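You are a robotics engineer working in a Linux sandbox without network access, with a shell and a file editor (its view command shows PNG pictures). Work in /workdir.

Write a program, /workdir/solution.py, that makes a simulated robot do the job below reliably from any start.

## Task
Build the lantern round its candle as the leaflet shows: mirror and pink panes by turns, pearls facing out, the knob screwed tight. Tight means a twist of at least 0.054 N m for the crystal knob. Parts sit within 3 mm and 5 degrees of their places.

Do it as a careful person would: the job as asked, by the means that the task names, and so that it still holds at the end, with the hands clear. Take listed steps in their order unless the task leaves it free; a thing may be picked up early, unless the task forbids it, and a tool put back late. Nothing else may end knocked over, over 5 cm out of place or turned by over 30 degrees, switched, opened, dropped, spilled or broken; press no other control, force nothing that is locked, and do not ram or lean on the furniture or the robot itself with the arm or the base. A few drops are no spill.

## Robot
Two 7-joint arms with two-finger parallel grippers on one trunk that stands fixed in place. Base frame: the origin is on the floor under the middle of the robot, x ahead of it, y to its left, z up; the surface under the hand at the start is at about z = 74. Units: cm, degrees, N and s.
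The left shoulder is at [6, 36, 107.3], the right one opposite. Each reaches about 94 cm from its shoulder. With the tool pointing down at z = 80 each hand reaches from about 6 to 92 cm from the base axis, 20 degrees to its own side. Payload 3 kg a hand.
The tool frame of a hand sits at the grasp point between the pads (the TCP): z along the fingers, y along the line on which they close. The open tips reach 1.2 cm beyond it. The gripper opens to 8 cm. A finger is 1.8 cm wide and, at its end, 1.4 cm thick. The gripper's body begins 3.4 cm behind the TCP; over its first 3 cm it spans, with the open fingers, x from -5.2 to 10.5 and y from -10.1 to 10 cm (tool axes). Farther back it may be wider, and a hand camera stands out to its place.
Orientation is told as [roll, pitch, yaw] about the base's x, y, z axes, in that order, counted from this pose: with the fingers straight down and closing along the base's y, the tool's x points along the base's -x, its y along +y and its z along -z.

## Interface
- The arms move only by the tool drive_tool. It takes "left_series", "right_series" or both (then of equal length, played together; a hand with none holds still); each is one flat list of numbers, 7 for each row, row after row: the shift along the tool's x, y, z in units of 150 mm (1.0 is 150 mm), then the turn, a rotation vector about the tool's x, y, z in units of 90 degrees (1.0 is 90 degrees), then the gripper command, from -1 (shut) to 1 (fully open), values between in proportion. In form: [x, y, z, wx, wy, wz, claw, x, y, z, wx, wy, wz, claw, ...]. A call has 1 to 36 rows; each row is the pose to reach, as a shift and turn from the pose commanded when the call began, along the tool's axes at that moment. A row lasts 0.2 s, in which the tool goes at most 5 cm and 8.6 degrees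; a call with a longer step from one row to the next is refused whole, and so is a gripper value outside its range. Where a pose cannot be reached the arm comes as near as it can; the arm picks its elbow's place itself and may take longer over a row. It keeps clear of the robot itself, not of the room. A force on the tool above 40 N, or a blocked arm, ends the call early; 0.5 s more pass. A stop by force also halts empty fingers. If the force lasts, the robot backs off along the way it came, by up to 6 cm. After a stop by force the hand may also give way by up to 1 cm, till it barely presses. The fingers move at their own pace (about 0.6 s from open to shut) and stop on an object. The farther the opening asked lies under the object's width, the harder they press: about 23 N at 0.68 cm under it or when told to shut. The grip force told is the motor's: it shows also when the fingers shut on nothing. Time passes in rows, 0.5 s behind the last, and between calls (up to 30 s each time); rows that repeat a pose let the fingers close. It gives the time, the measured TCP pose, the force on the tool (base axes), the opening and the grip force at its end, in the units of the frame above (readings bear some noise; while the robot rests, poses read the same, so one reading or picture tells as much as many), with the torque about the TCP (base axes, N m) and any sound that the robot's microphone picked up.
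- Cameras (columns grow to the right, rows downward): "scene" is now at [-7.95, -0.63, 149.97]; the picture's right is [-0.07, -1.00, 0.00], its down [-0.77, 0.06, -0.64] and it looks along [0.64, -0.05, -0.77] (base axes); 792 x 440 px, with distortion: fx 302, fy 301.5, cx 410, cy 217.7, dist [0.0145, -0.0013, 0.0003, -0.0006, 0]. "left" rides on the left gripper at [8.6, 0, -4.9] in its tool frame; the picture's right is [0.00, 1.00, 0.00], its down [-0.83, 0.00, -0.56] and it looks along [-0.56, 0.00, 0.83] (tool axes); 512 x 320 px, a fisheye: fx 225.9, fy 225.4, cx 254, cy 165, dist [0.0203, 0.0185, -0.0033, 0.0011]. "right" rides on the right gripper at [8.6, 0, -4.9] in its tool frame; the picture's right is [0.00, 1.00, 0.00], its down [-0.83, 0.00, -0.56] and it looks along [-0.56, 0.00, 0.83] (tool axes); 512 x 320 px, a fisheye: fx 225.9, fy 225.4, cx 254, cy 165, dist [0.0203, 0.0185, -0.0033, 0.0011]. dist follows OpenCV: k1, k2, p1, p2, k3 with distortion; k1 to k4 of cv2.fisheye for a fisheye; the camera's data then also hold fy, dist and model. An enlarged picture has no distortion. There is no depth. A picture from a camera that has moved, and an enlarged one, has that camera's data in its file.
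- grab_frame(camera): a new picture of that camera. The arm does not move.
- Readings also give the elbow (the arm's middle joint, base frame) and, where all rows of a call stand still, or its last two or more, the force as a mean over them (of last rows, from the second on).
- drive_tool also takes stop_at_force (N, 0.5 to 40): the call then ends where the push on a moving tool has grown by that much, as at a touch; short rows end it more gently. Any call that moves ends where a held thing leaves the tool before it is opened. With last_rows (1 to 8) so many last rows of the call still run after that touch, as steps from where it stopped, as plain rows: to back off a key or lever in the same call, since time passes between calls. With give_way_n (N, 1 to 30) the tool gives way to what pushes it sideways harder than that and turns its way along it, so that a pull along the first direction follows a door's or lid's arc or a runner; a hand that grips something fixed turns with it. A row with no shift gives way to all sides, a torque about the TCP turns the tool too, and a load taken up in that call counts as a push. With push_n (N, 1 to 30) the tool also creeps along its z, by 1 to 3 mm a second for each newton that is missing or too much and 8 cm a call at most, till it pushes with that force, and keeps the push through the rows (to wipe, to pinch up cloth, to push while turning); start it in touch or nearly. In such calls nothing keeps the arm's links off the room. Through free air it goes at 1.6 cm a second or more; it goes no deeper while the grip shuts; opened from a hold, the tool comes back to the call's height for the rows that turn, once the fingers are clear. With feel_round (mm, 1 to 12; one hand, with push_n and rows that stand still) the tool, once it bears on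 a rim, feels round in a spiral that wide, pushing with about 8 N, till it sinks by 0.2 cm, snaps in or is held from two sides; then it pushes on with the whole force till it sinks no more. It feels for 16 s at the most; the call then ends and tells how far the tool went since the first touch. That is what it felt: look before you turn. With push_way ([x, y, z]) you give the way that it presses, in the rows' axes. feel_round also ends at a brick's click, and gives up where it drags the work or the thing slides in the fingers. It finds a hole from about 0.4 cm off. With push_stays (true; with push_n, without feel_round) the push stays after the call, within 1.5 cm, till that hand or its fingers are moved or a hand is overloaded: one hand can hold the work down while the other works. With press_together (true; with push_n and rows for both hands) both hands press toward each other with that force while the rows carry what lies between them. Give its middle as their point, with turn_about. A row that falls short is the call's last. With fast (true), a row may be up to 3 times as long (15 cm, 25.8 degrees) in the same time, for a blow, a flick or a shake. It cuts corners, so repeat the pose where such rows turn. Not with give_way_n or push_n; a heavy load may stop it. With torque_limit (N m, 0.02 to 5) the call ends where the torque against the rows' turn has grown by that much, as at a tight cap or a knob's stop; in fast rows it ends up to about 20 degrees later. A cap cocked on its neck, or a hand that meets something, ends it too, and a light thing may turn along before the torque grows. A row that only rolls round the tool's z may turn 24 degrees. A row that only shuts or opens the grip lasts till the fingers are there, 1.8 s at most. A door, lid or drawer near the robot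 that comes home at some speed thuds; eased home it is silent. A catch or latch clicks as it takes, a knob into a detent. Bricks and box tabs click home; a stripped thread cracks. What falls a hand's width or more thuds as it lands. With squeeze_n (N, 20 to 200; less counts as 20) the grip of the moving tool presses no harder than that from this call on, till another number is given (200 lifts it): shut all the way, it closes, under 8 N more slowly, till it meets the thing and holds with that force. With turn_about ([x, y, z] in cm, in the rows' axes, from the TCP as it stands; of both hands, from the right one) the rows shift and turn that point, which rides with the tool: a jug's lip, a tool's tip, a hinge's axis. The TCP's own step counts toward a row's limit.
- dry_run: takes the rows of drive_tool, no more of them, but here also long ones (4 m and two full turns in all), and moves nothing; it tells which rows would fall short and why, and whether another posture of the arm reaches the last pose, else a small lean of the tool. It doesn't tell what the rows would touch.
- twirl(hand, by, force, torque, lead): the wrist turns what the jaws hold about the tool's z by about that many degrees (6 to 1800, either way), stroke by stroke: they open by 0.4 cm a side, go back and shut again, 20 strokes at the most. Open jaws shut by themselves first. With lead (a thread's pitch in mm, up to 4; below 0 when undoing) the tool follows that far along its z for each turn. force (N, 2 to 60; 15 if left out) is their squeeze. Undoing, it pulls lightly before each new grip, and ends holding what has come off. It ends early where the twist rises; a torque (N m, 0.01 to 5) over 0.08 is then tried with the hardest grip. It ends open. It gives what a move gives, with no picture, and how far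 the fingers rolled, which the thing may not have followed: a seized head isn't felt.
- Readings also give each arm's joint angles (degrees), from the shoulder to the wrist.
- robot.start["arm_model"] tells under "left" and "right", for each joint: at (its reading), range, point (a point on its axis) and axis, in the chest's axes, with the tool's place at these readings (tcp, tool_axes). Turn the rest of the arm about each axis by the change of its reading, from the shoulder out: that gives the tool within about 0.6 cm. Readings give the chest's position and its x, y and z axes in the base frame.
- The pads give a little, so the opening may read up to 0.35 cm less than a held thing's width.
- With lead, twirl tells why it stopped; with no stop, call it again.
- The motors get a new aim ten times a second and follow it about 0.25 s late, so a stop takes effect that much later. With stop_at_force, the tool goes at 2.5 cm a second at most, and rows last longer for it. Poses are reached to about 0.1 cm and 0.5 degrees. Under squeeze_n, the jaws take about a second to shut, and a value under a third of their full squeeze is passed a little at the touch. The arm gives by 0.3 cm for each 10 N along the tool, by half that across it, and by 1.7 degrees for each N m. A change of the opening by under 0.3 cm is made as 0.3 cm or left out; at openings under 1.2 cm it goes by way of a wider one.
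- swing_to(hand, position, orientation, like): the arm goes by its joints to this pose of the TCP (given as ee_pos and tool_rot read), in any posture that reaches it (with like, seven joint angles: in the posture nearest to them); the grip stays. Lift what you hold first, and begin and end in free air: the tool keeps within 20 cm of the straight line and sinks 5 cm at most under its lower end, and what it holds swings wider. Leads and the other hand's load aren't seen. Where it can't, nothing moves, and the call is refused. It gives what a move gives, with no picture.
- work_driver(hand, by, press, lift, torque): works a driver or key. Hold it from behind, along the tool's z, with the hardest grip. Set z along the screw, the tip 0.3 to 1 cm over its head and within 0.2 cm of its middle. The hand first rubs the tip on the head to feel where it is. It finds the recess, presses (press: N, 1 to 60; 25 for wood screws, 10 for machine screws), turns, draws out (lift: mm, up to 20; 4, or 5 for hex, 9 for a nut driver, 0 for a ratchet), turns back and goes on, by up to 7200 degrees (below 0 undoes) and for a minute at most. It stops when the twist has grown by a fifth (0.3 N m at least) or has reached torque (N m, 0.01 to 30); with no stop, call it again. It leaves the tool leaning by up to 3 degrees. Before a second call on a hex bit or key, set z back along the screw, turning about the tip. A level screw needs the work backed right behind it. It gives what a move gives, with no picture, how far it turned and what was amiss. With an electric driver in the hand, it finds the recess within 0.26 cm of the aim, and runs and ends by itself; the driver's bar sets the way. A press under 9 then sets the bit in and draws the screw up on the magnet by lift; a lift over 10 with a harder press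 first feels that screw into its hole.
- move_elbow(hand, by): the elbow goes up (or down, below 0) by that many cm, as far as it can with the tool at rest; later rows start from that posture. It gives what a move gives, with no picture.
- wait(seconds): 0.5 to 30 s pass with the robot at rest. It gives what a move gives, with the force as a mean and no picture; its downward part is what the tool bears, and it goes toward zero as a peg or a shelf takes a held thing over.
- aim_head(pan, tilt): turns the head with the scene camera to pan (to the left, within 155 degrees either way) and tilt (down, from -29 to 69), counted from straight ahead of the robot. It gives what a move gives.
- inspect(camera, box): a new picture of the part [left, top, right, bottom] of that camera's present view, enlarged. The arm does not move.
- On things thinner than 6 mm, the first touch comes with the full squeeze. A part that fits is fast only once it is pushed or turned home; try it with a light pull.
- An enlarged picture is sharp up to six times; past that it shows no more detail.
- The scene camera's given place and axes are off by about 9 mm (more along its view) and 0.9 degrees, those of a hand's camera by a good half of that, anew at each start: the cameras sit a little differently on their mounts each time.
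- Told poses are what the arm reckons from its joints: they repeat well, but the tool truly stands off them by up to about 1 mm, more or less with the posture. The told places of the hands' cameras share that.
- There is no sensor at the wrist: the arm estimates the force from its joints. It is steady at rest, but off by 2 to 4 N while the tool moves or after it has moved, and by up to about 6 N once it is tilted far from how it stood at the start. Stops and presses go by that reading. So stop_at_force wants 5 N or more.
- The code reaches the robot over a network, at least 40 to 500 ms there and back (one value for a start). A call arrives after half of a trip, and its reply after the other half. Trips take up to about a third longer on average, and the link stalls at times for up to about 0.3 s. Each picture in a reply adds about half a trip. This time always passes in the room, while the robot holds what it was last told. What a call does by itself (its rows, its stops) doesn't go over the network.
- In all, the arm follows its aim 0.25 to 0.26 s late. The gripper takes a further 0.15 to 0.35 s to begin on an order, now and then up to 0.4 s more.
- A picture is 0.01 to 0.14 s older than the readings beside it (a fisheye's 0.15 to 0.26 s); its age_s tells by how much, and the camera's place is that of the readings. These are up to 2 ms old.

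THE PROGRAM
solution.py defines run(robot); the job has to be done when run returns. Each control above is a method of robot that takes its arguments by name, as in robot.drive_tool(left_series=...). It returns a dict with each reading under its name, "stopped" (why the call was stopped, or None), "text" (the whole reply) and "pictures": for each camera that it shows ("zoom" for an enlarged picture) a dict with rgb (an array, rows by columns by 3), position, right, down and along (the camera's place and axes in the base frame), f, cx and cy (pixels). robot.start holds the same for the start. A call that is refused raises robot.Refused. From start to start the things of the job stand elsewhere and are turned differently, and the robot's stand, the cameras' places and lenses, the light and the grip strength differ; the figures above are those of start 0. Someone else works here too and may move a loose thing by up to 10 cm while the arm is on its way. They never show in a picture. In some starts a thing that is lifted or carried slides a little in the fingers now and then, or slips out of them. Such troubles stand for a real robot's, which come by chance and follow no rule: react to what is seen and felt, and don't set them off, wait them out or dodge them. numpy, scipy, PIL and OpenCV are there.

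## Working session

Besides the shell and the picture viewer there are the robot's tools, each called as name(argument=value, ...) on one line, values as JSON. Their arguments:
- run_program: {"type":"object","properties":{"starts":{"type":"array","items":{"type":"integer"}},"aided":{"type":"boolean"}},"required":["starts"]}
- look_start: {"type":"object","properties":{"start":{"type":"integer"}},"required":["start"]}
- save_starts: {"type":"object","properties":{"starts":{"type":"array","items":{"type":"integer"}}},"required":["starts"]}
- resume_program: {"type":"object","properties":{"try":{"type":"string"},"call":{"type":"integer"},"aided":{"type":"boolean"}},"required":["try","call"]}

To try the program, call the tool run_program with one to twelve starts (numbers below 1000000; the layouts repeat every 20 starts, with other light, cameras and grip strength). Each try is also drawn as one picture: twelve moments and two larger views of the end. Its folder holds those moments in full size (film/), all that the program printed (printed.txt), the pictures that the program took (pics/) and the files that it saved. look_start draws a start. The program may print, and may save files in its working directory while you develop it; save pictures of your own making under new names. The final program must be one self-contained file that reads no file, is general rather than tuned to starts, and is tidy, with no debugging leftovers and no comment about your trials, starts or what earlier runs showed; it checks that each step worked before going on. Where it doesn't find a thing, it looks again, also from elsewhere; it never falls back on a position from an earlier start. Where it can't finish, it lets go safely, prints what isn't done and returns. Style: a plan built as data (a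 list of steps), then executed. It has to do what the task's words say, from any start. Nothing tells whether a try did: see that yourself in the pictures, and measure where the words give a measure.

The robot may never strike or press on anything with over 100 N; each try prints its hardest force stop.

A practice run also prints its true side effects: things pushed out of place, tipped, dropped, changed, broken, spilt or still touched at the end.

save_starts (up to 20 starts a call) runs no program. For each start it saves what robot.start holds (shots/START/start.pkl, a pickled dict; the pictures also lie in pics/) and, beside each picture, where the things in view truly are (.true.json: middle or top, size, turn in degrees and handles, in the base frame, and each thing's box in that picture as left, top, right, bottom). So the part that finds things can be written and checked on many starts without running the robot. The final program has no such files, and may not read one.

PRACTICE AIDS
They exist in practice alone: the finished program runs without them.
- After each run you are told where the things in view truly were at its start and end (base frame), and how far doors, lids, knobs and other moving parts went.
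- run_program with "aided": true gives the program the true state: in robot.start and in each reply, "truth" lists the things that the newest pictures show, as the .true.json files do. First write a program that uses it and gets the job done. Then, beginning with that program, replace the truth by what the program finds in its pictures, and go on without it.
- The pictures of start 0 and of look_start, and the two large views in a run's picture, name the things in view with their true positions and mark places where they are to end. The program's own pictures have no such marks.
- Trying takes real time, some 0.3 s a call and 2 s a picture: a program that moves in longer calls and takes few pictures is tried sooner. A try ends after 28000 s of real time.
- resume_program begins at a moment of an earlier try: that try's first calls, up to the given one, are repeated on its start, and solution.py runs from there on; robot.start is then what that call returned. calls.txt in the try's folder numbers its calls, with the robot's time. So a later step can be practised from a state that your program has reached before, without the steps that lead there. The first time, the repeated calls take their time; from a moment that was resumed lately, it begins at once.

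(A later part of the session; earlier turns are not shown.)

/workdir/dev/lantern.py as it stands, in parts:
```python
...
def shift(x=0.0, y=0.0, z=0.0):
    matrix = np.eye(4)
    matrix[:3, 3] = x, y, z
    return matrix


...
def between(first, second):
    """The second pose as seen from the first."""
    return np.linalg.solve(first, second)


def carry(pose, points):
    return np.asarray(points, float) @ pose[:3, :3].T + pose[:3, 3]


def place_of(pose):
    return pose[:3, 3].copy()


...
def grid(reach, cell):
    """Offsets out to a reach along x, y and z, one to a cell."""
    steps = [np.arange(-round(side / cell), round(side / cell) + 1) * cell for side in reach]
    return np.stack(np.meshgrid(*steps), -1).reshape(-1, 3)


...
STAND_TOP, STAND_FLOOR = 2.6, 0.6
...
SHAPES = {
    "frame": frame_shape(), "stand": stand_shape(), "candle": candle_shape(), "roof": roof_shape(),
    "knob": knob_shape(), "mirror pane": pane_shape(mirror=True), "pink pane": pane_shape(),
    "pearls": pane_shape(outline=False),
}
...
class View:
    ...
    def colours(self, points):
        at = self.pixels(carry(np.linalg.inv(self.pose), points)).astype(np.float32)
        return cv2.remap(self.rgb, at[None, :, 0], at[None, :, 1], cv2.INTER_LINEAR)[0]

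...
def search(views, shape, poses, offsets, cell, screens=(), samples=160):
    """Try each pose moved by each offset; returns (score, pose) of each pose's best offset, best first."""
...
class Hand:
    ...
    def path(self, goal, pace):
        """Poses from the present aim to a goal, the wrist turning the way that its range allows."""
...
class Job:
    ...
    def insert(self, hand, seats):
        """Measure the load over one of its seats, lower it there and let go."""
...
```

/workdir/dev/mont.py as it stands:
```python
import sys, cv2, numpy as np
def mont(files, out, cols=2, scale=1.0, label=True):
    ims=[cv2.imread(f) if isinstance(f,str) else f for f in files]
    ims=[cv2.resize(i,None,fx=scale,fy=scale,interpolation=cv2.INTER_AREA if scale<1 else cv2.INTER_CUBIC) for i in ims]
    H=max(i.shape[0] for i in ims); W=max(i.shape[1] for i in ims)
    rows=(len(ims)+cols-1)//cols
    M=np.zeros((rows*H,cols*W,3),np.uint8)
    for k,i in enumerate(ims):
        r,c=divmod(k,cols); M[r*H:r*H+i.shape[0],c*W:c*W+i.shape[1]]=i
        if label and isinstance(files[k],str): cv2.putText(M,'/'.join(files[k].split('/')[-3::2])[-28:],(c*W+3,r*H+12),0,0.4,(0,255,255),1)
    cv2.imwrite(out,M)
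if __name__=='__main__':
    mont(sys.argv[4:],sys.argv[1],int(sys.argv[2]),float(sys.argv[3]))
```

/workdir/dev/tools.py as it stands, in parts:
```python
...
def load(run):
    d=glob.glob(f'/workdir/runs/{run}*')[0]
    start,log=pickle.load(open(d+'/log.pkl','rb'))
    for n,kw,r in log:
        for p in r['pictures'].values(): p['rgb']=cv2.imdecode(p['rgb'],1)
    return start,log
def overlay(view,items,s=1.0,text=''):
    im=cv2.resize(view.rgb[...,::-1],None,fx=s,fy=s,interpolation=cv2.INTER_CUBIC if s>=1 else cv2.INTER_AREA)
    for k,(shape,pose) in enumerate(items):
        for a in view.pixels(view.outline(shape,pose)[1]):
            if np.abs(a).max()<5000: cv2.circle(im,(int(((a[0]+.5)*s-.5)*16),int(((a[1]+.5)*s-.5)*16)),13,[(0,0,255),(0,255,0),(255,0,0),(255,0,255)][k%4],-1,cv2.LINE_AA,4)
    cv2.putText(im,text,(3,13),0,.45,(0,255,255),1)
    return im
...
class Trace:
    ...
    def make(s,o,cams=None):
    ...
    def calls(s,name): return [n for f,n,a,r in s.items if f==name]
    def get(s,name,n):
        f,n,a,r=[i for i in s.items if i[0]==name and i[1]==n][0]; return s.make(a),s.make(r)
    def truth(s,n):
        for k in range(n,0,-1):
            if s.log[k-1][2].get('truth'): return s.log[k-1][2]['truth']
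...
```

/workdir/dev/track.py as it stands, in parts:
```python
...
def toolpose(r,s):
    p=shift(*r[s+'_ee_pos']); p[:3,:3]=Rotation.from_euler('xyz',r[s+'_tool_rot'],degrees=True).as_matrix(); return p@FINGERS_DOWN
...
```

```bash
cd /workdir && python3 dev/slots.py 017 | cut -c1-600; python3 - <<'E'
import sys; sys.path.insert(0,'/workdir/dev')
from tools import *
from track import toolpose
for run,a,b,k in (('017_start81',451,456,'knob'),('017_start82',391,398,'knob'),('017_start81',72,77,'candle'),('017_start71',181,187,'mirror')):
    st,log=pickle.load(open(f'/workdir/runs/{run}/log.pkl','rb')); print(run); s='left' if k=='mirror' else 'right'
    for i,(n,kw,r) in enumerate(log[a-1:b],a):
        if 'left_ee_pos' in r:
            t=toolpose(r,s); o=min([o for o in r['truth'] if k in o['name']],key=lambda o:np.linalg.norm(place_of(t)-o['centre']))
            print(' ',i,n,len(kw.get(s+'_series',[]))//7,r['time_s'],place_of(t),carry(np.linalg.inv(t),o['centre']),o['tilt'],r[s+'_opening'],r[s+'_finger_force'],(r['stopped'] or '')[:20])
E
grep -B8 -A6 "does not keep still" runs/017_start79/out.txt | cut -c1-190; grep -B3 -A3 "stuck 9.0\|does not show" runs/017_start81/out.txt | cut -c1-190
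```

```text
mirror pane 42 min [0.14 0.12 1.11] max [0.44 0.4  1.59] bad [('mirror pane', np.float64(0.13926860690116882), np.float64(0.12479476351290941), np.float64(1.1054913294797688), False, '017_start74:117:(4, -6)'), ('mirror pane', np.float64(0.4197375774383545), np.float64(0.3805757686495781), np.float64(1.1075581395348837), False, '017_start74:117:(4, 0)'), ('mirror pane', np.float64(0.2475719153881073), np.float64(0.14449627697467804), np.float64(1.1075581395348837), False, '017_start74:117:(4, 6)')]
pink pane 42 min [0.35 0.13 0.4 ] max [0.57 0.45 0.96] bad []
017_start81
  451 drive_tool 8 628.8 [ 50.16 -22.56  76.91] [-0.61 -0.06  1.01] 80 4.56 0.1 
  452 drive_tool 3 630.4 [ 50.23 -22.58  76.87] [-0.56  0.02  0.84] 80 2.69 29.0 
  453 drive_tool 2 631.3 [ 50.22 -22.63  79.89] [-0.54  0.07  0.86] 80 2.69 28.7 
  454 drive_tool 1 632.1 [ 50.25 -22.59  82.79] [0.38 0.23 3.72] 27 2.02 0.1 
  455 drive_tool 10 632.7 [ 50.28 -22.54  82.75] [ 1.71 11.07  7.21] 87 0.0 22.2 stopped in row 1 (ri
  456 drive_tool 3 634.0 [ 50.25 -22.54  82.72] [ 1.03 12.1   7.63] 80 1.4 0.1 
017_start82
  391 drive_tool 8 591.0 [ 42.84 -39.5   76.82] [-0.5  -0.22  0.87] 80 4.58 0.0 
  392 drive_tool 3 592.6 [ 42.83 -39.5   76.81] [-0.49 -0.08  0.86] 80 2.69 20.0 
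  393 drive_tool 2 593.6 [ 42.84 -39.53  79.85] [-0.52 -0.05  0.8 ] 80 2.69 20.3 
  394 drive_tool 1 594.5 [ 42.88 -39.46  82.73] [-0.01 -0.03  1.66] 51 2.83 0.1 
  395 drive_tool 10 597.2 [ 43.29 -39.2   82.83] [0.16 0.07 1.73] 27 2.66 19.7 
  396 drive_tool 1 598.1 [ 43.28 -39.13  80.77] [0.15 0.01 1.77] 27 2.66 20.1 
  397 drive_tool 11 601.0 [ 43.37 -39.17  78.02] [0.09 0.04 1.78] 28 2.66 19.9 stopped in row 11 (r
  398 drive_tool 2 602.1 [ 43.34 -39.2   77.98] [ 0.13 -0.02  1.77] 31 2.66 20.1 stopped in row 2 (ri
017_start81
  72 drive_tool 8 106.4 [ 50.4  -22.81  81.16] [ 0.21 -0.02  1.86] 0 6.5 0.1 
  73 drive_tool 3 108.0 [ 50.4  -22.8   81.17] [ 0.22 -0.02  1.87] 0 4.4 29.5 
  74 drive_tool 2 109.7 [ 50.39 -22.82  84.14] [ 0.2  -0.02  1.84] 0 4.4 28.8 
  75 drive_tool 4 111.1 [ 50.36 -22.81  96.58] [ 0.63 -1.24 17.28] 0 0.0 21.6 stopped in row 4 (ri
  76 drive_tool 3 112.7 [ 50.35 -22.8   96.59] [ 0.63 -1.25 17.29] 0 1.4 0.1 
  77 drive_tool 1 114.1 [ 50.33 -22.79  97.14] [ 0.66 -1.27 17.84] 0 7.99 0.0 
017_start71
  181 drive_tool 3 276.9 [44.6   8.98 83.55] [ 0.02 -0.2   3.65] 0 0.27 23.8 
  182 drive_tool 2 277.9 [44.58  9.01 86.5 ] [-0.02 -0.18  3.7 ] 0 0.27 23.9 
  183 drive_tool 3 279.2 [44.52  8.96 98.08] [-0.06 -0.12  6.28] 1 0.21 24.1 
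  184 drive_tool 7 281.2 [ 52.74 -13.03  97.73] [-0.03 -0.17  6.23] 1 0.21 23.8 
  185 drive_tool 0 283.0 [ 52.77 -13.03  97.7 ] [-0.04 -0.19  6.3 ] 1 0.21 24.6 
  186 wait 0 284.1 [ 52.77 -13.02  97.7 ] [-0.01 -0.11  6.3 ] 1 0.21 24.2 
   [405] scan 2.4s: knob 0.44@53,-21 0.42@53,-21 0.40@54,-21
   [411] identify 1.2s: knob 0.82/135 err -0.10 -0.18 0.36 yaw 0.0 tilt 0.0/0
   [415] home_in 0.3s: knob 0.92/85 err -0.16 -0.32 0.36 yaw 0.0 tilt 0.0/0
   [417] feel right x1 short 0.03 (enough 0.30) at [ 53.23 -20.8   77.77] t 628.9
   [428] fit_pair 1.2s: roof 0.89/452 err -0.07 -0.05 0.13 yaw -0.2 tilt 0.1/0 | knob 0.96/171 err -0.01 -0.06 0.08 yaw 0.0 tilt 2.8/1
   [436] fit_pair 1.1s: roof 0.92/454 err -0.08 -0.06 0.16 yaw -0.2 tilt 0.1/0 | knob 0.96/182 err -0.07 -0.08 0.14 yaw 0.0 tilt 3.1/3
   [443] fit_pair 1.1s: roof 0.90/450 err -0.05 -0.04 0.13 yaw -0.2 tilt 0.1/0 | knob 0.94/173 err -0.10 -0.01 0.08 yaw 0.0 tilt 5.1/1
   [450] fit_pair 1.0s: roof 0.92/448 err -0.07 -0.04 0.14 yaw -0.2 tilt 0.1/0 | knob 0.91/171 err -0.05 -0.12 0.15 yaw 0.0 tilt 3.0/5
  set the knob on the stud: the knob does not keep still over its place
   [462] fit_pair 1.0s: roof 0.92/460 err -0.06 -0.03 0.14 yaw -0.2 tilt 0.0/0 | knob 0.99/167 err -0.04 -0.02 0.08 yaw 0.0 tilt 1.8/1
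   [464] feel right x1 short 0.62 (enough 0.84) at [65.17  7.68 93.39] t 677.4
   [473] fit_pair 1.0s: roof 0.88/426 err -0.05 -0.12 0.14 yaw -0.1 tilt 0.0/0 | knob 0.98/234 err -0.06 -0.12 0.04 yaw 0.0 tilt 0.0/0
Done: set the knob on the stud
   [482] fit_pair 1.0s: roof 0.93/422 err -0.05 -0.14 0.13 yaw -0.1 tilt 0.1/0 | knob 0.94/247 err -0.06 -0.14 0.03 yaw 0.0 tilt 0.0/0
   [483] feel right x1 short 0.06 (enough 0.30) at [65.1   7.88 93.1 ] t 697.8
   [246] fit_pair 1.1s: frame 0.88/979 err 0.01 0.07 0.06 yaw 0.3 tilt 0.0/0 | mirror pane 0.89/345 err 0.03 0.00 0.08 yaw 0.4 tilt 0.2/0
   [248] feel left x1 short 0.44 (enough 0.60) at [56.94 -0.16 84.16] t 355.9
   [258] fit_pair 1.1s: frame 0.85/1000 err 0.06 0.04 0.06 yaw 0.3 tilt 0.0/0 | mirror pane 0.52/230 err 0.05 0.16 -0.01 yaw 0.3 tilt 0.0/0
  slide a mirror pane into side 3: the mirror pane does not show in its place
   [267] fit_pair 1.1s: frame 0.84/972 err 0.06 0.05 0.07 yaw 0.3 tilt 0.0/0 | mirror pane 0.81/243 err 0.08 0.04 0.07 yaw 0.3 tilt 0.0/0
Done: slide a mirror pane into side 3
   [272] home_in 0.2s: stand 0.98/213 err -0.00 0.07 0.05 yaw 0.1 tilt 0.0/0
--
   [335] feel left x1 short 0.11 (enough 0.30) at [47.85 14.53 83.57] t 466.2
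   [346] fit_pair 1.8s: frame 0.83/915 err 0.04 0.07 0.10 yaw 0.4 tilt 0.0/0 | pink pane 0.69/407 err -0.12 -0.20 0.26 yaw -1.2 tilt 0.8/0
   [349] feel left x2 short 9.39 (enough 0.60) at [57.39 -4.7  92.98] t 483.8
  slide a pink pane into side 4: the pink pane stuck 9.0 cm over its place
   [358] fit_pair 1.7s: frame 0.85/899 err 0.03 0.04 0.11 yaw 0.4 tilt 0.0/0 | pink pane 0.67/514 err 0.05 -0.03 -1.70 yaw -0.4 tilt 0.1/0
   [360] feel left x1 short 0.36 (enough 2.35) at [57.07 -4.89 84.18] t 499.9
   [369] fit_pair 1.5s: frame 0.86/878 err 0.03 0.05 0.07 yaw 0.4 tilt 0.0/0 | pink pane 0.72/303 err 0.03 0.02 0.06 yaw -0.6 tilt 0.0/0
```

```bash
cd /workdir && python3 - <<'E'
import sys; sys.path.insert(0,'/workdir/dev')
from tools import *
ims=[]
for run in ('017_start74','015_start57'):
    T=Trace(run); n=T.calls('read_slot')[0]; (views,stand,slot),_=T.get('read_slot',n)
    ims+=[v.rgb[...,::-1] for v in views]
mont(ims,'/workdir/m.png',3,0.9)
E
```

```text
(no output)
```

View /workdir/m.png

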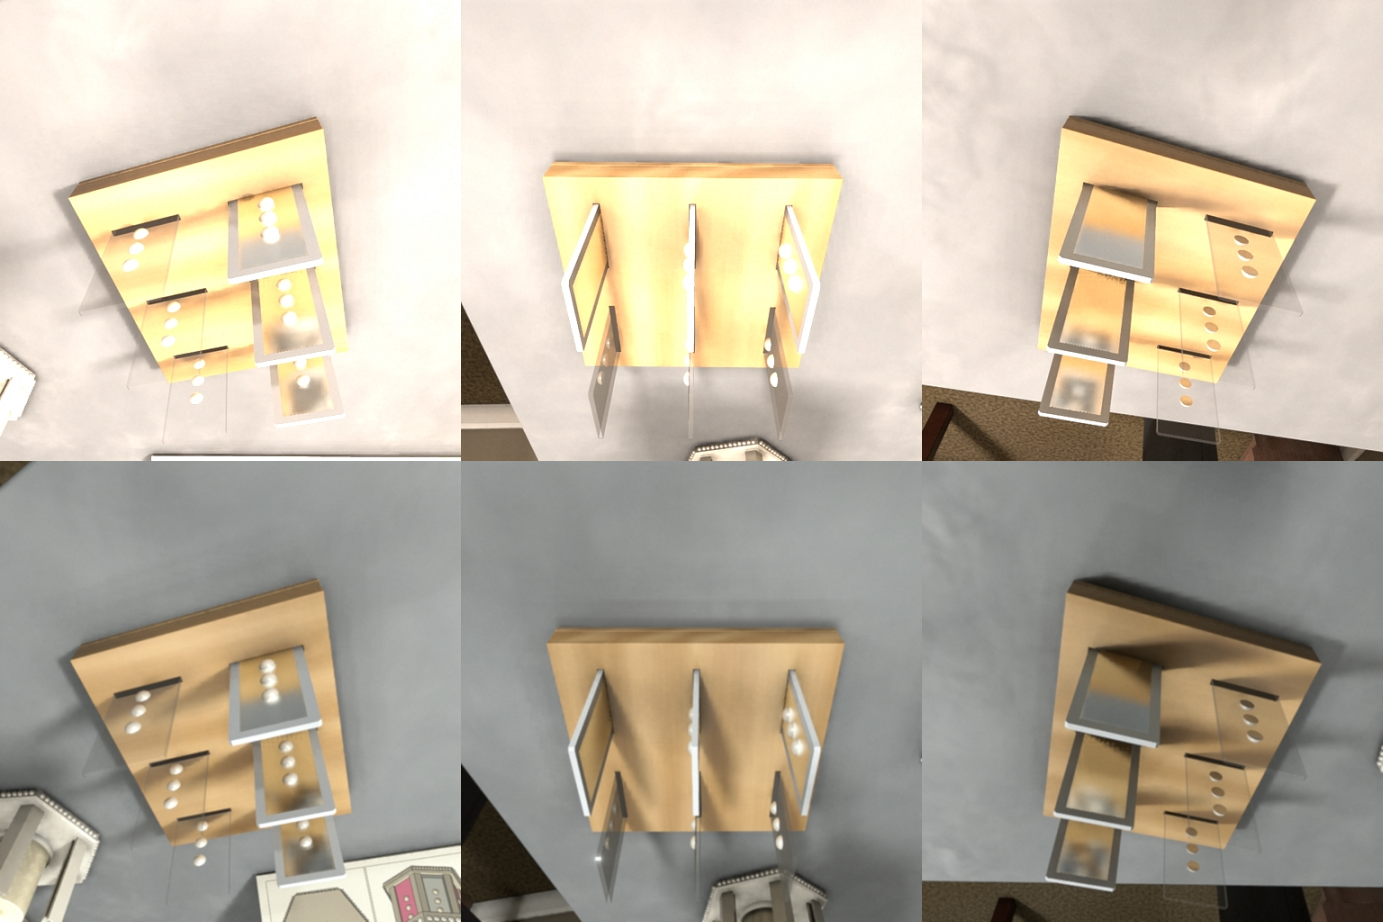

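```bash
cd /workdir && cat > /tmp/f.py <<'E'
import sys,os; sys.path.insert(0,'/workdir/dev')
from tools import *
from multiprocessing import Pool
def one(d):
    T=Trace(os.path.basename(d)); out=[]; cache={}
    for f,n,a,r in T.items:
        if f!='read_slot': continue
        if n not in cache: cache[n]=T.make(a)
        views,stand,_=cache[n]; slot=a[2]
        at=carry(stand.pose,(*slot,5.9)); tr=[o for o in T.truth(n) if o['name'] in('mirror pane','pink pane') and np.linalg.norm(o['centre']-at)<1.5]
        pose=stand.pose@shift(*slot,5.9); F=[]; 
        for v in views:
            side=np.sign(between(pose,v.pose)[1,3]); xs=np.linspace(-2,2,15)[:,None]*X
            rim=v.colours(carry(pose,xs+5.3*Z)).astype(float); face=v.colours(carry(pose,xs+(0,.16*side,4.98))).astype(float)
            F.append(np.median(rim.mean(1)/(face.mean(1)+.1)))
        G=[search([v],SHAPES['mirror pane'],[pose],grid((.1,.1,0),.1),.1)[0][0] for v in views]
        out.append((tr[0]['name'] if tr else 'empty',F[0],F[2],max(F[0],F[2]),min(F[0],F[2]),np.median(F),max(F),f'{os.path.basename(d)}:{n}:{slot}'))
    return out
with Pool(2) as P: R=sum(P.map(one,sorted(d for p in sys.argv[1].split(',') for d in glob.glob(f'/workdir/runs/{p}*') if os.path.exists(d+'/trace.pkl'))),[])
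for k in ('mirror pane','pink pane','empty'):
    r=[x for x in R if x[0]==k]; A=np.array([x[1:7] for x in r])
    if r: print(k,len(r),'min',A.min(0),'max',A.max(0), r[A[:,2].argmin() if k[0]=='m' else A[:,2].argmax()][-1])
E
python3 /tmp/f.py 015,016,017
```

```text
mirror pane 108 min [1.09 1.45 1.61 1.09 1.11 1.61] max [2.91 3.08 3.08 2.91 2.92 3.08] 017_start74:138:(4, -6)
pink pane 154 min [0.36 0.46 0.83 0.36 0.83 1.  ] max [1.54 1.93 1.93 1.14 1.36 1.93] 016_start62:73:(-4, 6)
empty 110 min [0.16 0.1  0.18 0.1  0.18 0.94] max [5.43 6.9  6.9  1.15 1.15 6.9 ] 015_start53:327:(4, -6)
```

```bash
cd /workdir && python3 - <<'E'
s=open('/tmp/f.py').read()
s=s.replace("        G=[search([v],SHAPES['mirror pane'],[pose],grid((.1,.1,0),.1),.1)[0][0] for v in views]\n","""        wood=carry(stand.pose,np.linspace(-8,8,17)[:,None]*Y+STAND_TOP*Z); rimp=carry(pose,xs+5.3*Z)
        W=[np.median(v.colours(rimp).min(1))/np.median(v.colours(wood).mean(1)) for v in views]
        B=[np.median(v.colours(rimp)[:,2])/np.median(v.colours(wood)[:,2]) for v in views]
        M=[np.median(v.colours(rimp).min(1))/np.percentile(v.rgb.min(2),99.5) for v in views]
""").replace("F[0],F[2],max(F[0],F[2]),min(F[0],F[2]),np.median(F),max(F)","np.median(W),min(W),np.median(B),min(M),np.median(M),np.median(W)*np.sqrt(max(F))").replace("A[:,2]","A[:,5]")
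open('/tmp/f2.py','w').write(s)
E
python3 /tmp/f2.py 015,016,017
```

```text
mirror pane 108 min [1.1  1.1  1.42 0.85 0.98 1.42] max [1.61 1.58 2.4  1.08 1.13 2.82] 017_start74:117:(4, -6)
pink pane 154 min [0.32 0.29 0.45 0.2  0.24 0.35] max [0.98 0.88 1.41 0.73 0.83 1.07] 017_start79:130:(-4, 0)
empty 110 min [0.09 0.03 0.13 0.02 0.06 0.1 ] max [0.86 0.77 1.19 0.68 0.87 2.05] 015_start53:327:(4, -6)
```

```bash
cd /workdir && python3 - <<'E'
import sys; sys.path.insert(0,'/workdir/dev')
from tools import *
T=Trace('017_start81'); ims=[]
for n in (258,346,358):
    a,r=T.get('fit_pair',n)
    ims+=[overlay(v,[(r[1].shape,r[1].pose)],text=str(n)) for v in a[0][1:]]
mont([ims[i] for i in (0,2,4,1,3,5)],'/workdir/m.png',3,0.9)
E
```

```text
(no output)
```

View /workdir/m.png

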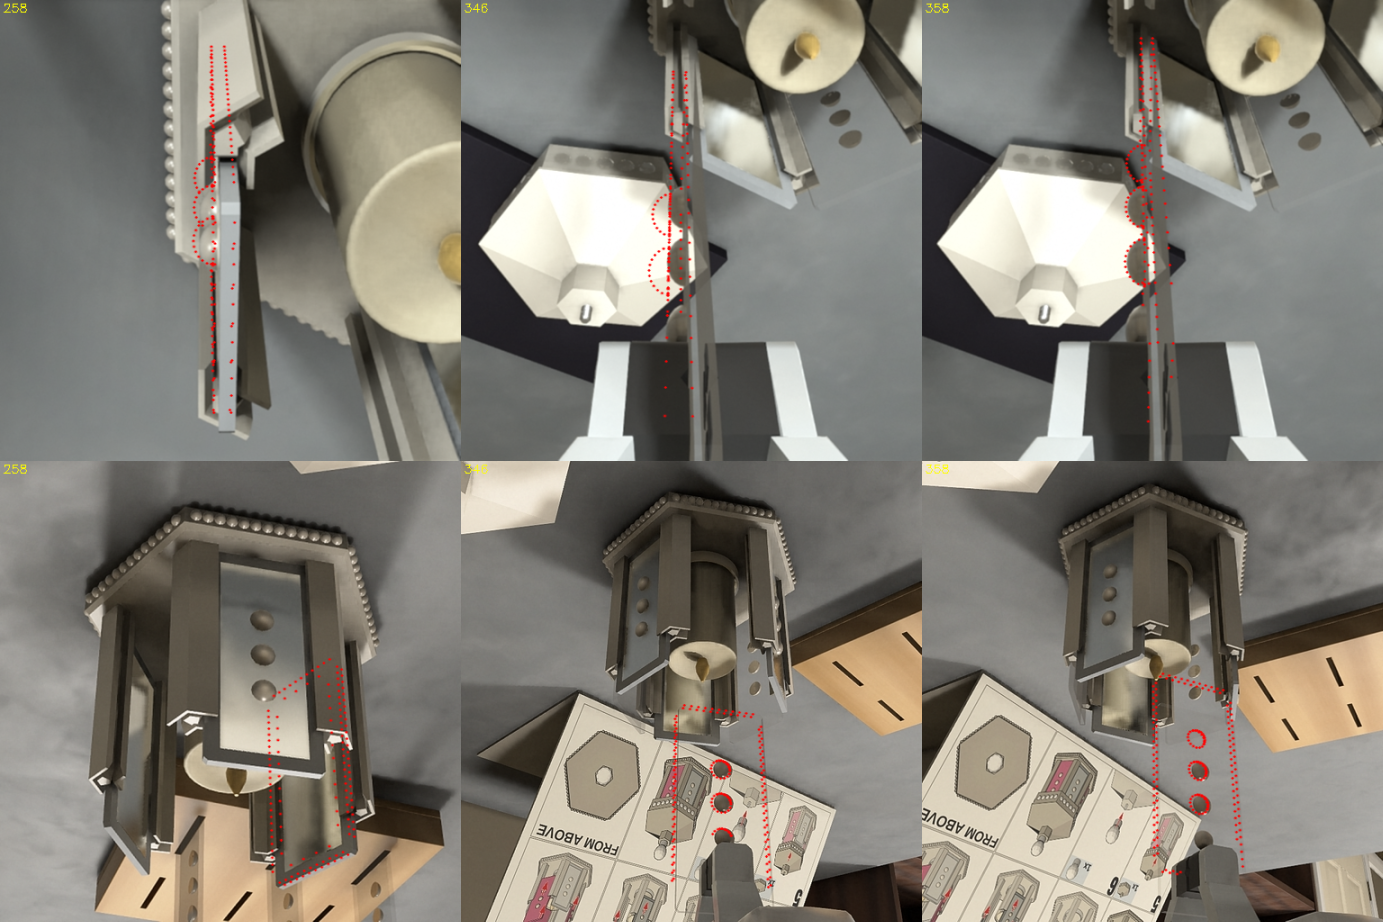

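```bash
cd /workdir && wc -l src/* && cat src/1_geometry.py src/2_shapes.py
```

```text
  132 src/1_geometry.py
  250 src/2_shapes.py
  283 src/3_vision.py
  176 src/4_robot.py
  555 src/5_job.py
 1396 total
"""Build the mirror lantern: candle, three mirror panes, three pink panes, roof, knob.

Parts are found by fitting edge models to enlarged pictures. One hand carries a part while the
other hand's camera checks how it hangs in the fingers and where it has to go.
Units: cm, degrees, N. Poses are 4 x 4 matrices in the base frame.
"""
from copy import copy
from dataclasses import dataclass, replace
from itertools import product

import cv2
import numpy as np
from scipy.optimize import least_squares
from scipy.spatial.transform import Rotation

# ------------------------------------------------------------------ geometry

X, Y, Z = np.eye(3)
TAN30 = np.tan(np.pi / 6)
STAR = np.array([way / np.linalg.norm(way) for way in product((-1, 0, 1), repeat=3) if any(way)])


def shift(x=0.0, y=0.0, z=0.0):
    matrix = np.eye(4)
    matrix[:3, 3] = x, y, z
    return matrix


def turn(x=0.0, y=0.0, z=0.0):
    """The turn by a rotation vector in degrees."""
    matrix = np.eye(4)
    matrix[:3, :3] = Rotation.from_rotvec([x, y, z], degrees=True).as_matrix()
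    return matrix


def nudge(six):
    return shift(*six[:3]) @ turn(*six[3:])


def six_of(pose):
    return np.r_[pose[:3, 3], Rotation.from_matrix(pose[:3, :3]).as_rotvec(degrees=True)]


def between(first, second):
    """The second pose as seen from the first."""
    return np.linalg.solve(first, second)


def carry(pose, points):
    return np.asarray(points, float) @ pose[:3, :3].T + pose[:3, 3]


def place_of(pose):
    return pose[:3, 3].copy()


def placed(pose, place):
    moved = pose.copy()
    moved[:3, 3] = place
    return moved


def lifted(pose, height):
    return placed(pose, [*pose[:2, 3], height])


def heading(vector):
    return np.degrees(np.arctan2(vector[1], vector[0]))


def toward(angle):
    return turn(z=angle)[:3, 0]


def tilt_of(pose):
    return np.degrees(np.arccos(np.clip(pose[2, 2], -1, 1)))


def wrap(angle, period=360.0):
    return (angle + period / 2) % period - period / 2


def unit(vector):
    return vector / (np.linalg.norm(vector, axis=-1, keepdims=True) + 1e-12)


def grid(reach, cell):
    """Offsets out to a reach along x, y and z, one to a cell."""
    steps = [np.arange(-round(side / cell), round(side / cell) + 1) * cell for side in reach]
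    return np.stack(np.meshgrid(*steps), -1).reshape(-1, 3)


def apart(first, second):
    """The distance between two poses and the angle between their z axes."""
    return np.linalg.norm(place_of(first) - place_of(second)), tilt_of(between(first, second))


def span(first, second):
    """The distance between two places as seen from above."""
    return np.linalg.norm((np.asarray(first) - second)[..., :2], axis=-1)


def prism(outline, low, high):
    """A convex upright solid as rows of outward planes (normal, offset)."""
    outline = np.array(outline, float)[:, :2]
    sides = np.roll(outline, -1, 0) - outline
    normals = unit(np.c_[sides[:, 1], -sides[:, 0]])
    normals *= np.sign(((outline - outline.mean(0)) * normals).sum(1))[:, None]
    walls = np.c_[normals, np.zeros(len(outline)), (normals * outline).sum(1)]
    return np.r_[walls, [[0, 0, 1, high], [0, 0, -1, -low]]]


def block(x0, x1, y0, y1, z0, z1):
    return prism([(x0, y0), (x1, y0), (x1, y1), (x0, y1)], z0, z1)


def carry_solids(pose, solids):
    turned = [planes[:, :3] @ pose[:3, :3].T for planes in solids]
    return [np.c_[normals, planes[:, 3] + normals @ pose[:3, 3]] for normals, planes in zip(turned, solids)]


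def hidden(points, eye, solids):
    """Which points have a solid between themselves and the eye."""
    found = np.zeros(len(points), bool)
    for planes in solids:
        room = planes[:, 3] - 0.03 - points @ planes[:, :3].T
        rate = (eye - points) @ planes[:, :3].T
        cut = room / np.where(np.abs(rate) < 1e-9, 1e-9, rate)
        found |= np.where(rate < 0, cut, 0).max(1) < np.where(rate >= 0, cut, 1).min(1)
    return found


# ------------------------------------------------------------------ the parts

TABLE = 74.0            # about; the hand cameras measure it
MAT = 1.0               # thickness of the mat under candle, roof and knob
PLATE, FLOOR = 1.0, 1.2     # rim of the frame's base plate, and the level that candle and panes stand on
POST_TOP = 10.0
GROOVE = 4.8            # from the frame's axis to the middle of a pane
CANDLE_RADIUS, CANDLE_HEIGHT, FLAME_TOP = 2.25, 7.15, 8.7
PANE_WIDTH, PANE_HEIGHT, PANE_THICKNESS = 4.6, 10.6, 0.32
PEARL_HEIGHTS = (-1.8, 0, 1.8)      # over the pane's middle
STAND_TOP, STAND_FLOOR = 2.6, 0.6
STAND_SLOTS = [(x, y) for y in (-6, 0, 6) for x in (-4, 4)]
EAVE = 2.8              # the roof's frame lies at its eaves, this far over its foot
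ROOF_LEVEL = 12.0       # of the eaves, on the lantern
BOSS_WIDTH, BOSS_FOOT, BOSS_TOP, STUD_TOP = 2.8, 2.2, 4.0, 4.9
BALL_RADIUS, COLLAR_RADIUS, KNOB_FOOT = 1.37, 0.88, 2.35    # the knob's frame lies in its ball
KNOB_LEAN = 80.0        # of a knob that lies on its side


def circle(radius, z, count):
    angles = np.linspace(0, 2 * np.pi, count, endpoint=False)
    points = np.c_[radius * np.cos(angles), radius * np.sin(angles), np.full(count, float(z))]
    return points, np.c_[-np.sin(angles), np.cos(angles), np.zeros(count)]


def drum(radius, *heights):
    return np.vstack([circle(radius, z, 8)[0] for z in heights])


def hexagon(apothem, z):
    return circle(apothem / np.cos(np.pi / 6), z, 6)[0]


def rectangle(x, y, width, depth, z):
    return np.array([(x + a * width / 2, y + b * depth / 2, z) for a, b in ((-1, -1), (1, -1), (1, 1), (-1, 1))])


class Shape:
    """A part's edges in its own frame, and the convex solids that hide some of them.

    An edge sample is a row of point, direction and contrast. Contrast is 1 where the picture
    gets brighter across the edge, -1 where it gets darker and 0 where that is not known.
    """

    def __init__(self, radius, low, high, rests=(), slack=(0, 0, 0), blur=0.035):
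        self.radius, self.low, self.high = radius, low, high
        self.rests = rests          # the ways in which it may stand or lie on the table
        self.slack = slack          # how far its height, tilt and yaw may be from the nearest of those
        self.blur = blur            # how far its true edges may be from the samples
        self.samples = np.zeros((0, 7))
        self.solids, self.cylinders, self.balls = [], [], []

    @staticmethod
    def rows(points, directions, contrast=0):
        return np.c_[points, np.broadcast_to(directions, points.shape), np.full(len(points), contrast)]

    def line(self, start, end, count, contrast=0):
        start, end = np.array(start, float), np.array(end, float)
        points = start + (0.05 + 0.9 * (np.arange(count)[:, None] + 0.5) / count) * (end - start)
        self.samples = np.r_[self.samples, self.rows(points, unit(end - start), contrast)]

    def loop(self, corners, spacing):
        for start, end in zip(corners, np.roll(corners, -1, 0)):
            self.line(start, end, max(1, round(np.linalg.norm(end - start) / spacing)))

    def ring(self, radius, z, count, pose=np.eye(4)):
        points, directions = circle(radius, z, count)
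        self.samples = np.r_[self.samples, self.rows(carry(pose, points), directions @ pose[:3, :3].T)]

    def edges(self, eye):
        """The samples that an eye at this place sees, the outlines of round forms included."""
        rows = [self.samples]
        for radius, low, high, count in self.cylinders:
            spread = np.degrees(np.arccos(min(1, radius / (np.hypot(*eye[:2]) + 1e-9))))
            for side in (spread, -spread):
                foot = radius * toward(heading(eye) + side)
                rows.append(self.rows(foot + np.linspace(low, high, count)[:, None] * Z, Z))
        for centre, radius, count, cut in self.balls:
            sight = unit(eye - centre)
            across = unit(np.cross(sight, X if abs(sight[0]) < 0.9 else Y))
            axes = np.array([across, np.cross(sight, across), sight])
            ahead = radius ** 2 / np.linalg.norm(eye - centre)
            points, directions = circle(np.sqrt(radius ** 2 - ahead ** 2), ahead, count)
            outline = self.rows(centre + points @ axes, directions @ axes)
            rows.append(outline[outline[:, :3] @ cut[:3] < cut[3]])
        rows = np.vstack(rows)
        return rows[~hidden(rows[:, :3], eye, self.solids)]


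def frame_shape():
    """Six posts on a plate; each post is an inner and an outer lip with a groove between."""
    shape = Shape(6.9, 0, POST_TOP, [turn(z=yaw) for yaw in range(0, 60, 6)], (0.1, 0, 5))
    inner, outer, gap = 4.3, 5.305, 1.9
    for side in range(6):
        def at(out, along, z, side=side):
            return carry(turn(z=30 + 60 * side), (out, along, z))
        for way in (1, -1):
            for out, count, contrast in ((inner, 3, 1), (4.43, 3, -1), (5.17, 5, 1), (outer, 5, -1)):
                shape.line(at(out, way * gap, POST_TOP), at(out, way * out * TAN30, POST_TOP), count, contrast * way)
            for out, top, count in ((inner, 9.8, 8), (outer, 9.8, 8), (4.615, 9.1, 4), (4.99, 9.1, 4)):
                shape.line(at(out, way * gap, PLATE + 0.3), at(out, way * gap, top), count)
            shape.line(at(outer, way * gap, PLATE), at(outer, way * outer * TAN30, PLATE), 2)
            corners = ((inner, gap), (outer, gap), (outer, outer * TAN30), (inner, inner * TAN30))
            shape.solids.append(prism([at(out, way * along, 0) for out, along in corners], PLATE, POST_TOP))
        shape.line(at(outer, outer * TAN30, PLATE + 0.3), at(outer, outer * TAN30, 9.8), 8)
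    shape.loop(hexagon(6.0, PLATE), 0.6)
    shape.ring(2.64, 1.55, 24)
    return shape


def stand_shape():
    shape = Shape(12.0, 0, STAND_TOP, [turn(z=yaw) for yaw in range(0, 180, 4)], (0.1, 0, 4))
    shape.loop(rectangle(0, 0, 16, 18, STAND_TOP), 0.5)
    for x, y in STAND_SLOTS:
        shape.loop(rectangle(x, y, 4.72, 0.4, STAND_TOP), 0.8)
    shape.solids.append(block(-8, 8, -9, 9, 0, STAND_TOP))
    return shape


def candle_shape():
    shape = Shape(CANDLE_RADIUS, 0, FLAME_TOP, [shift(z=MAT), shift()], (0.3, 0, 0), blur=0.07)
    shape.ring(CANDLE_RADIUS, CANDLE_HEIGHT - 0.03, 48)
    shape.ring(CANDLE_RADIUS - 0.01, 0, 48)
    shape.cylinders.append((CANDLE_RADIUS + 0.01, 0.3, CANDLE_HEIGHT - 0.3, 20))
    shape.solids.append(prism(circle(CANDLE_RADIUS, 0, 16)[0], 0, CANDLE_HEIGHT))
    return shape


def pane_shape(outline=True, mirror=False):
    """The pane's frame lies in its middle, x along its width; the pearls are on its -y face."""
    half_x, half_y, half_z = PANE_WIDTH / 2, PANE_THICKNESS / 2, PANE_HEIGHT / 2
    shape, upright = Shape(half_x, -half_z, half_z), turn(x=90)
    for y in (-half_y, half_y):
        if outline:
            shape.loop(carry(upright, rectangle(0, 0, PANE_WIDTH, PANE_HEIGHT, -y)), 0.4)
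        if mirror:
            shape.loop(carry(upright, rectangle(0, 0, PANE_WIDTH - 1.2, PANE_HEIGHT - 1.2, -y)), 0.8)
    for z in PEARL_HEIGHTS:
        shape.ring(0.49, half_y, 16, shift(z=z) @ upright)
        shape.balls.append((np.array([0, -0.06, z]), 0.5, 28, np.array([0, 1, 0, -half_y - 0.03])))
        shape.solids.append(np.r_[np.c_[STAR, 0.43 + STAR @ (0, -0.06, z)], [[0, 1, 0, -half_y + 0.03]]])
    if mirror:
        shape.solids.append(block(-half_x, half_x, -half_y, half_y, -half_z, half_z))
    return shape


def roof_shape():
    rests = [shift(z=EAVE + 0.6 * MAT) @ turn(z=yaw) for yaw in range(0, 60, 6)]
    shape = Shape(6.9, -EAVE, STUD_TOP, rests, (0.8, 11, 5))
    eaves, foot, top = hexagon(5.91, 0), hexagon(BOSS_WIDTH / 2, BOSS_FOOT), hexagon(BOSS_WIDTH / 2, BOSS_TOP)
    shape.loop(eaves, 0.45)
    shape.loop(foot, 0.45)
    shape.loop(top, 0.25)
    for eave, low, high in zip(eaves, foot, top):
        shape.line(eave, low, 8)
        shape.line(low, high, 4)
        shape.line(eave, eave - 2.0 * Z, 4)
    shape.cylinders.append((0.295, BOSS_TOP + 0.1, STUD_TOP - 0.3, 4))
    slopes = unit(np.cross(np.roll(eaves, -1, 0) - eaves, foot - eaves))
    body = np.r_[prism(eaves, -2.2, BOSS_FOOT), np.c_[slopes, (slopes * eaves).sum(1)]]
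    shape.solids += [body, prism(top, BOSS_FOOT, BOSS_TOP)]
    return shape


def knob_shape():
    upright = [shift(z=KNOB_FOOT)]
    lying = [shift(z=1.3) @ turn(z=yaw) @ turn(y=KNOB_LEAN) for yaw in range(0, 360, 15)]
    rests = [shift(z=height) @ rest for height in (MAT, 0) for rest in upright + lying]
    shape = Shape(1.6, -KNOB_FOOT, BALL_RADIUS, rests, (0.25, 0, 12), blur=0.07)
    shape.balls.append((np.zeros(3), BALL_RADIUS, 48, np.array([0, 0, -1, 1.05])))
    shape.cylinders.append((COLLAR_RADIUS, 0.1 - KNOB_FOOT, -1.3, 10))
    shape.ring(COLLAR_RADIUS - 0.01, -KNOB_FOOT, 36)
    shape.solids += [prism(circle(COLLAR_RADIUS, 0, 16)[0], -KNOB_FOOT, -1.0),
                     np.c_[STAR, np.full(len(STAR), 0.88 * BALL_RADIUS)]]
    return shape


def gripper_solids(opening):
    """Palm, pads and fingers in the tool frame, a little larger than they are."""
    half = opening / 2
    solids = [block(-5.3, 3.0, -10.2, 10.2, -12, -3.3)]
    for way in (1, -1):
        solids.append(block(-1, 1, way * (half - 0.05), way * (half + 1.55), -0.8, 1.3))
        solids.append(block(-1.1, 1.1, way * (half + 0.8), way * (half + 2.3), -2.0, -0.5))
        solids.append(block(-1.2, 1.2, way * (half + 1.3), way * (half + 2.9), -3.4, -1.5))
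    return solids


SHAPES = {
    "frame": frame_shape(), "stand": stand_shape(), "candle": candle_shape(), "roof": roof_shape(),
    "knob": knob_shape(), "mirror pane": pane_shape(mirror=True), "pink pane": pane_shape(),
    "pearls": pane_shape(outline=False),
}


@dataclass(eq=False)
class Part:
    """A part, its pose and how well the pictures bear that pose out."""
    kind: str
    pose: np.ndarray
    doubt: tuple = (0,) * 6     # of the pose, along and about the part's level axes
    riders: tuple = ()          # the parts that sit in or on it, with poses in its own frame
    share: float = 0.0          # of its visible edge samples, those that lie on an edge in the pictures
    count: int = 0              # visible edge samples

    @property
    def shape(self):
        return SHAPES[self.kind]

    @property
    def place(self):
        return place_of(self.pose)

    @property
    def axes(self):
        """A level frame at the part, turned as the part is."""
        return shift(*self.place) @ turn(z=heading(self.pose[:, 0]))

    def carried(self, pose):
        return replace(self, pose=pose @ self.pose)

    def nudged(self, six):
        return self.carried(self.axes @ nudge(six) @ np.linalg.inv(self.axes))

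    def cargo(self):
        return [rider.carried(self.pose) for rider in self.riders]

    def solids(self):
        return carry_solids(self.pose, self.shape.solids) + solids_of(self.cargo())

    def hull(self, margin=0.0):
        """Points on a drum round the part."""
        shape, up = self.shape, min(margin, 2)
        return carry(self.pose, drum(shape.radius + margin, shape.low - up, shape.high + up))

    def room(self, points):
        """How near the nearest of some points comes to the part or to its riders."""
        gaps = np.maximum(span(points, self.place) - self.shape.radius, points[:, 2] - self.hull()[:, 2].max())
        return min([gaps.min(), *(rider.room(points) for rider in self.cargo())])

    def loosened(self, aside, slack=None):
        """The part with the doubt of one that may have slid so far over the table."""
        up, tilt, yaw = self.shape.slack if slack is None else slack
        return replace(self, doubt=(aside, aside, up, tilt, tilt, yaw))


def solids_of(parts):
    return [solid for part in parts for solid in part.solids()]
```

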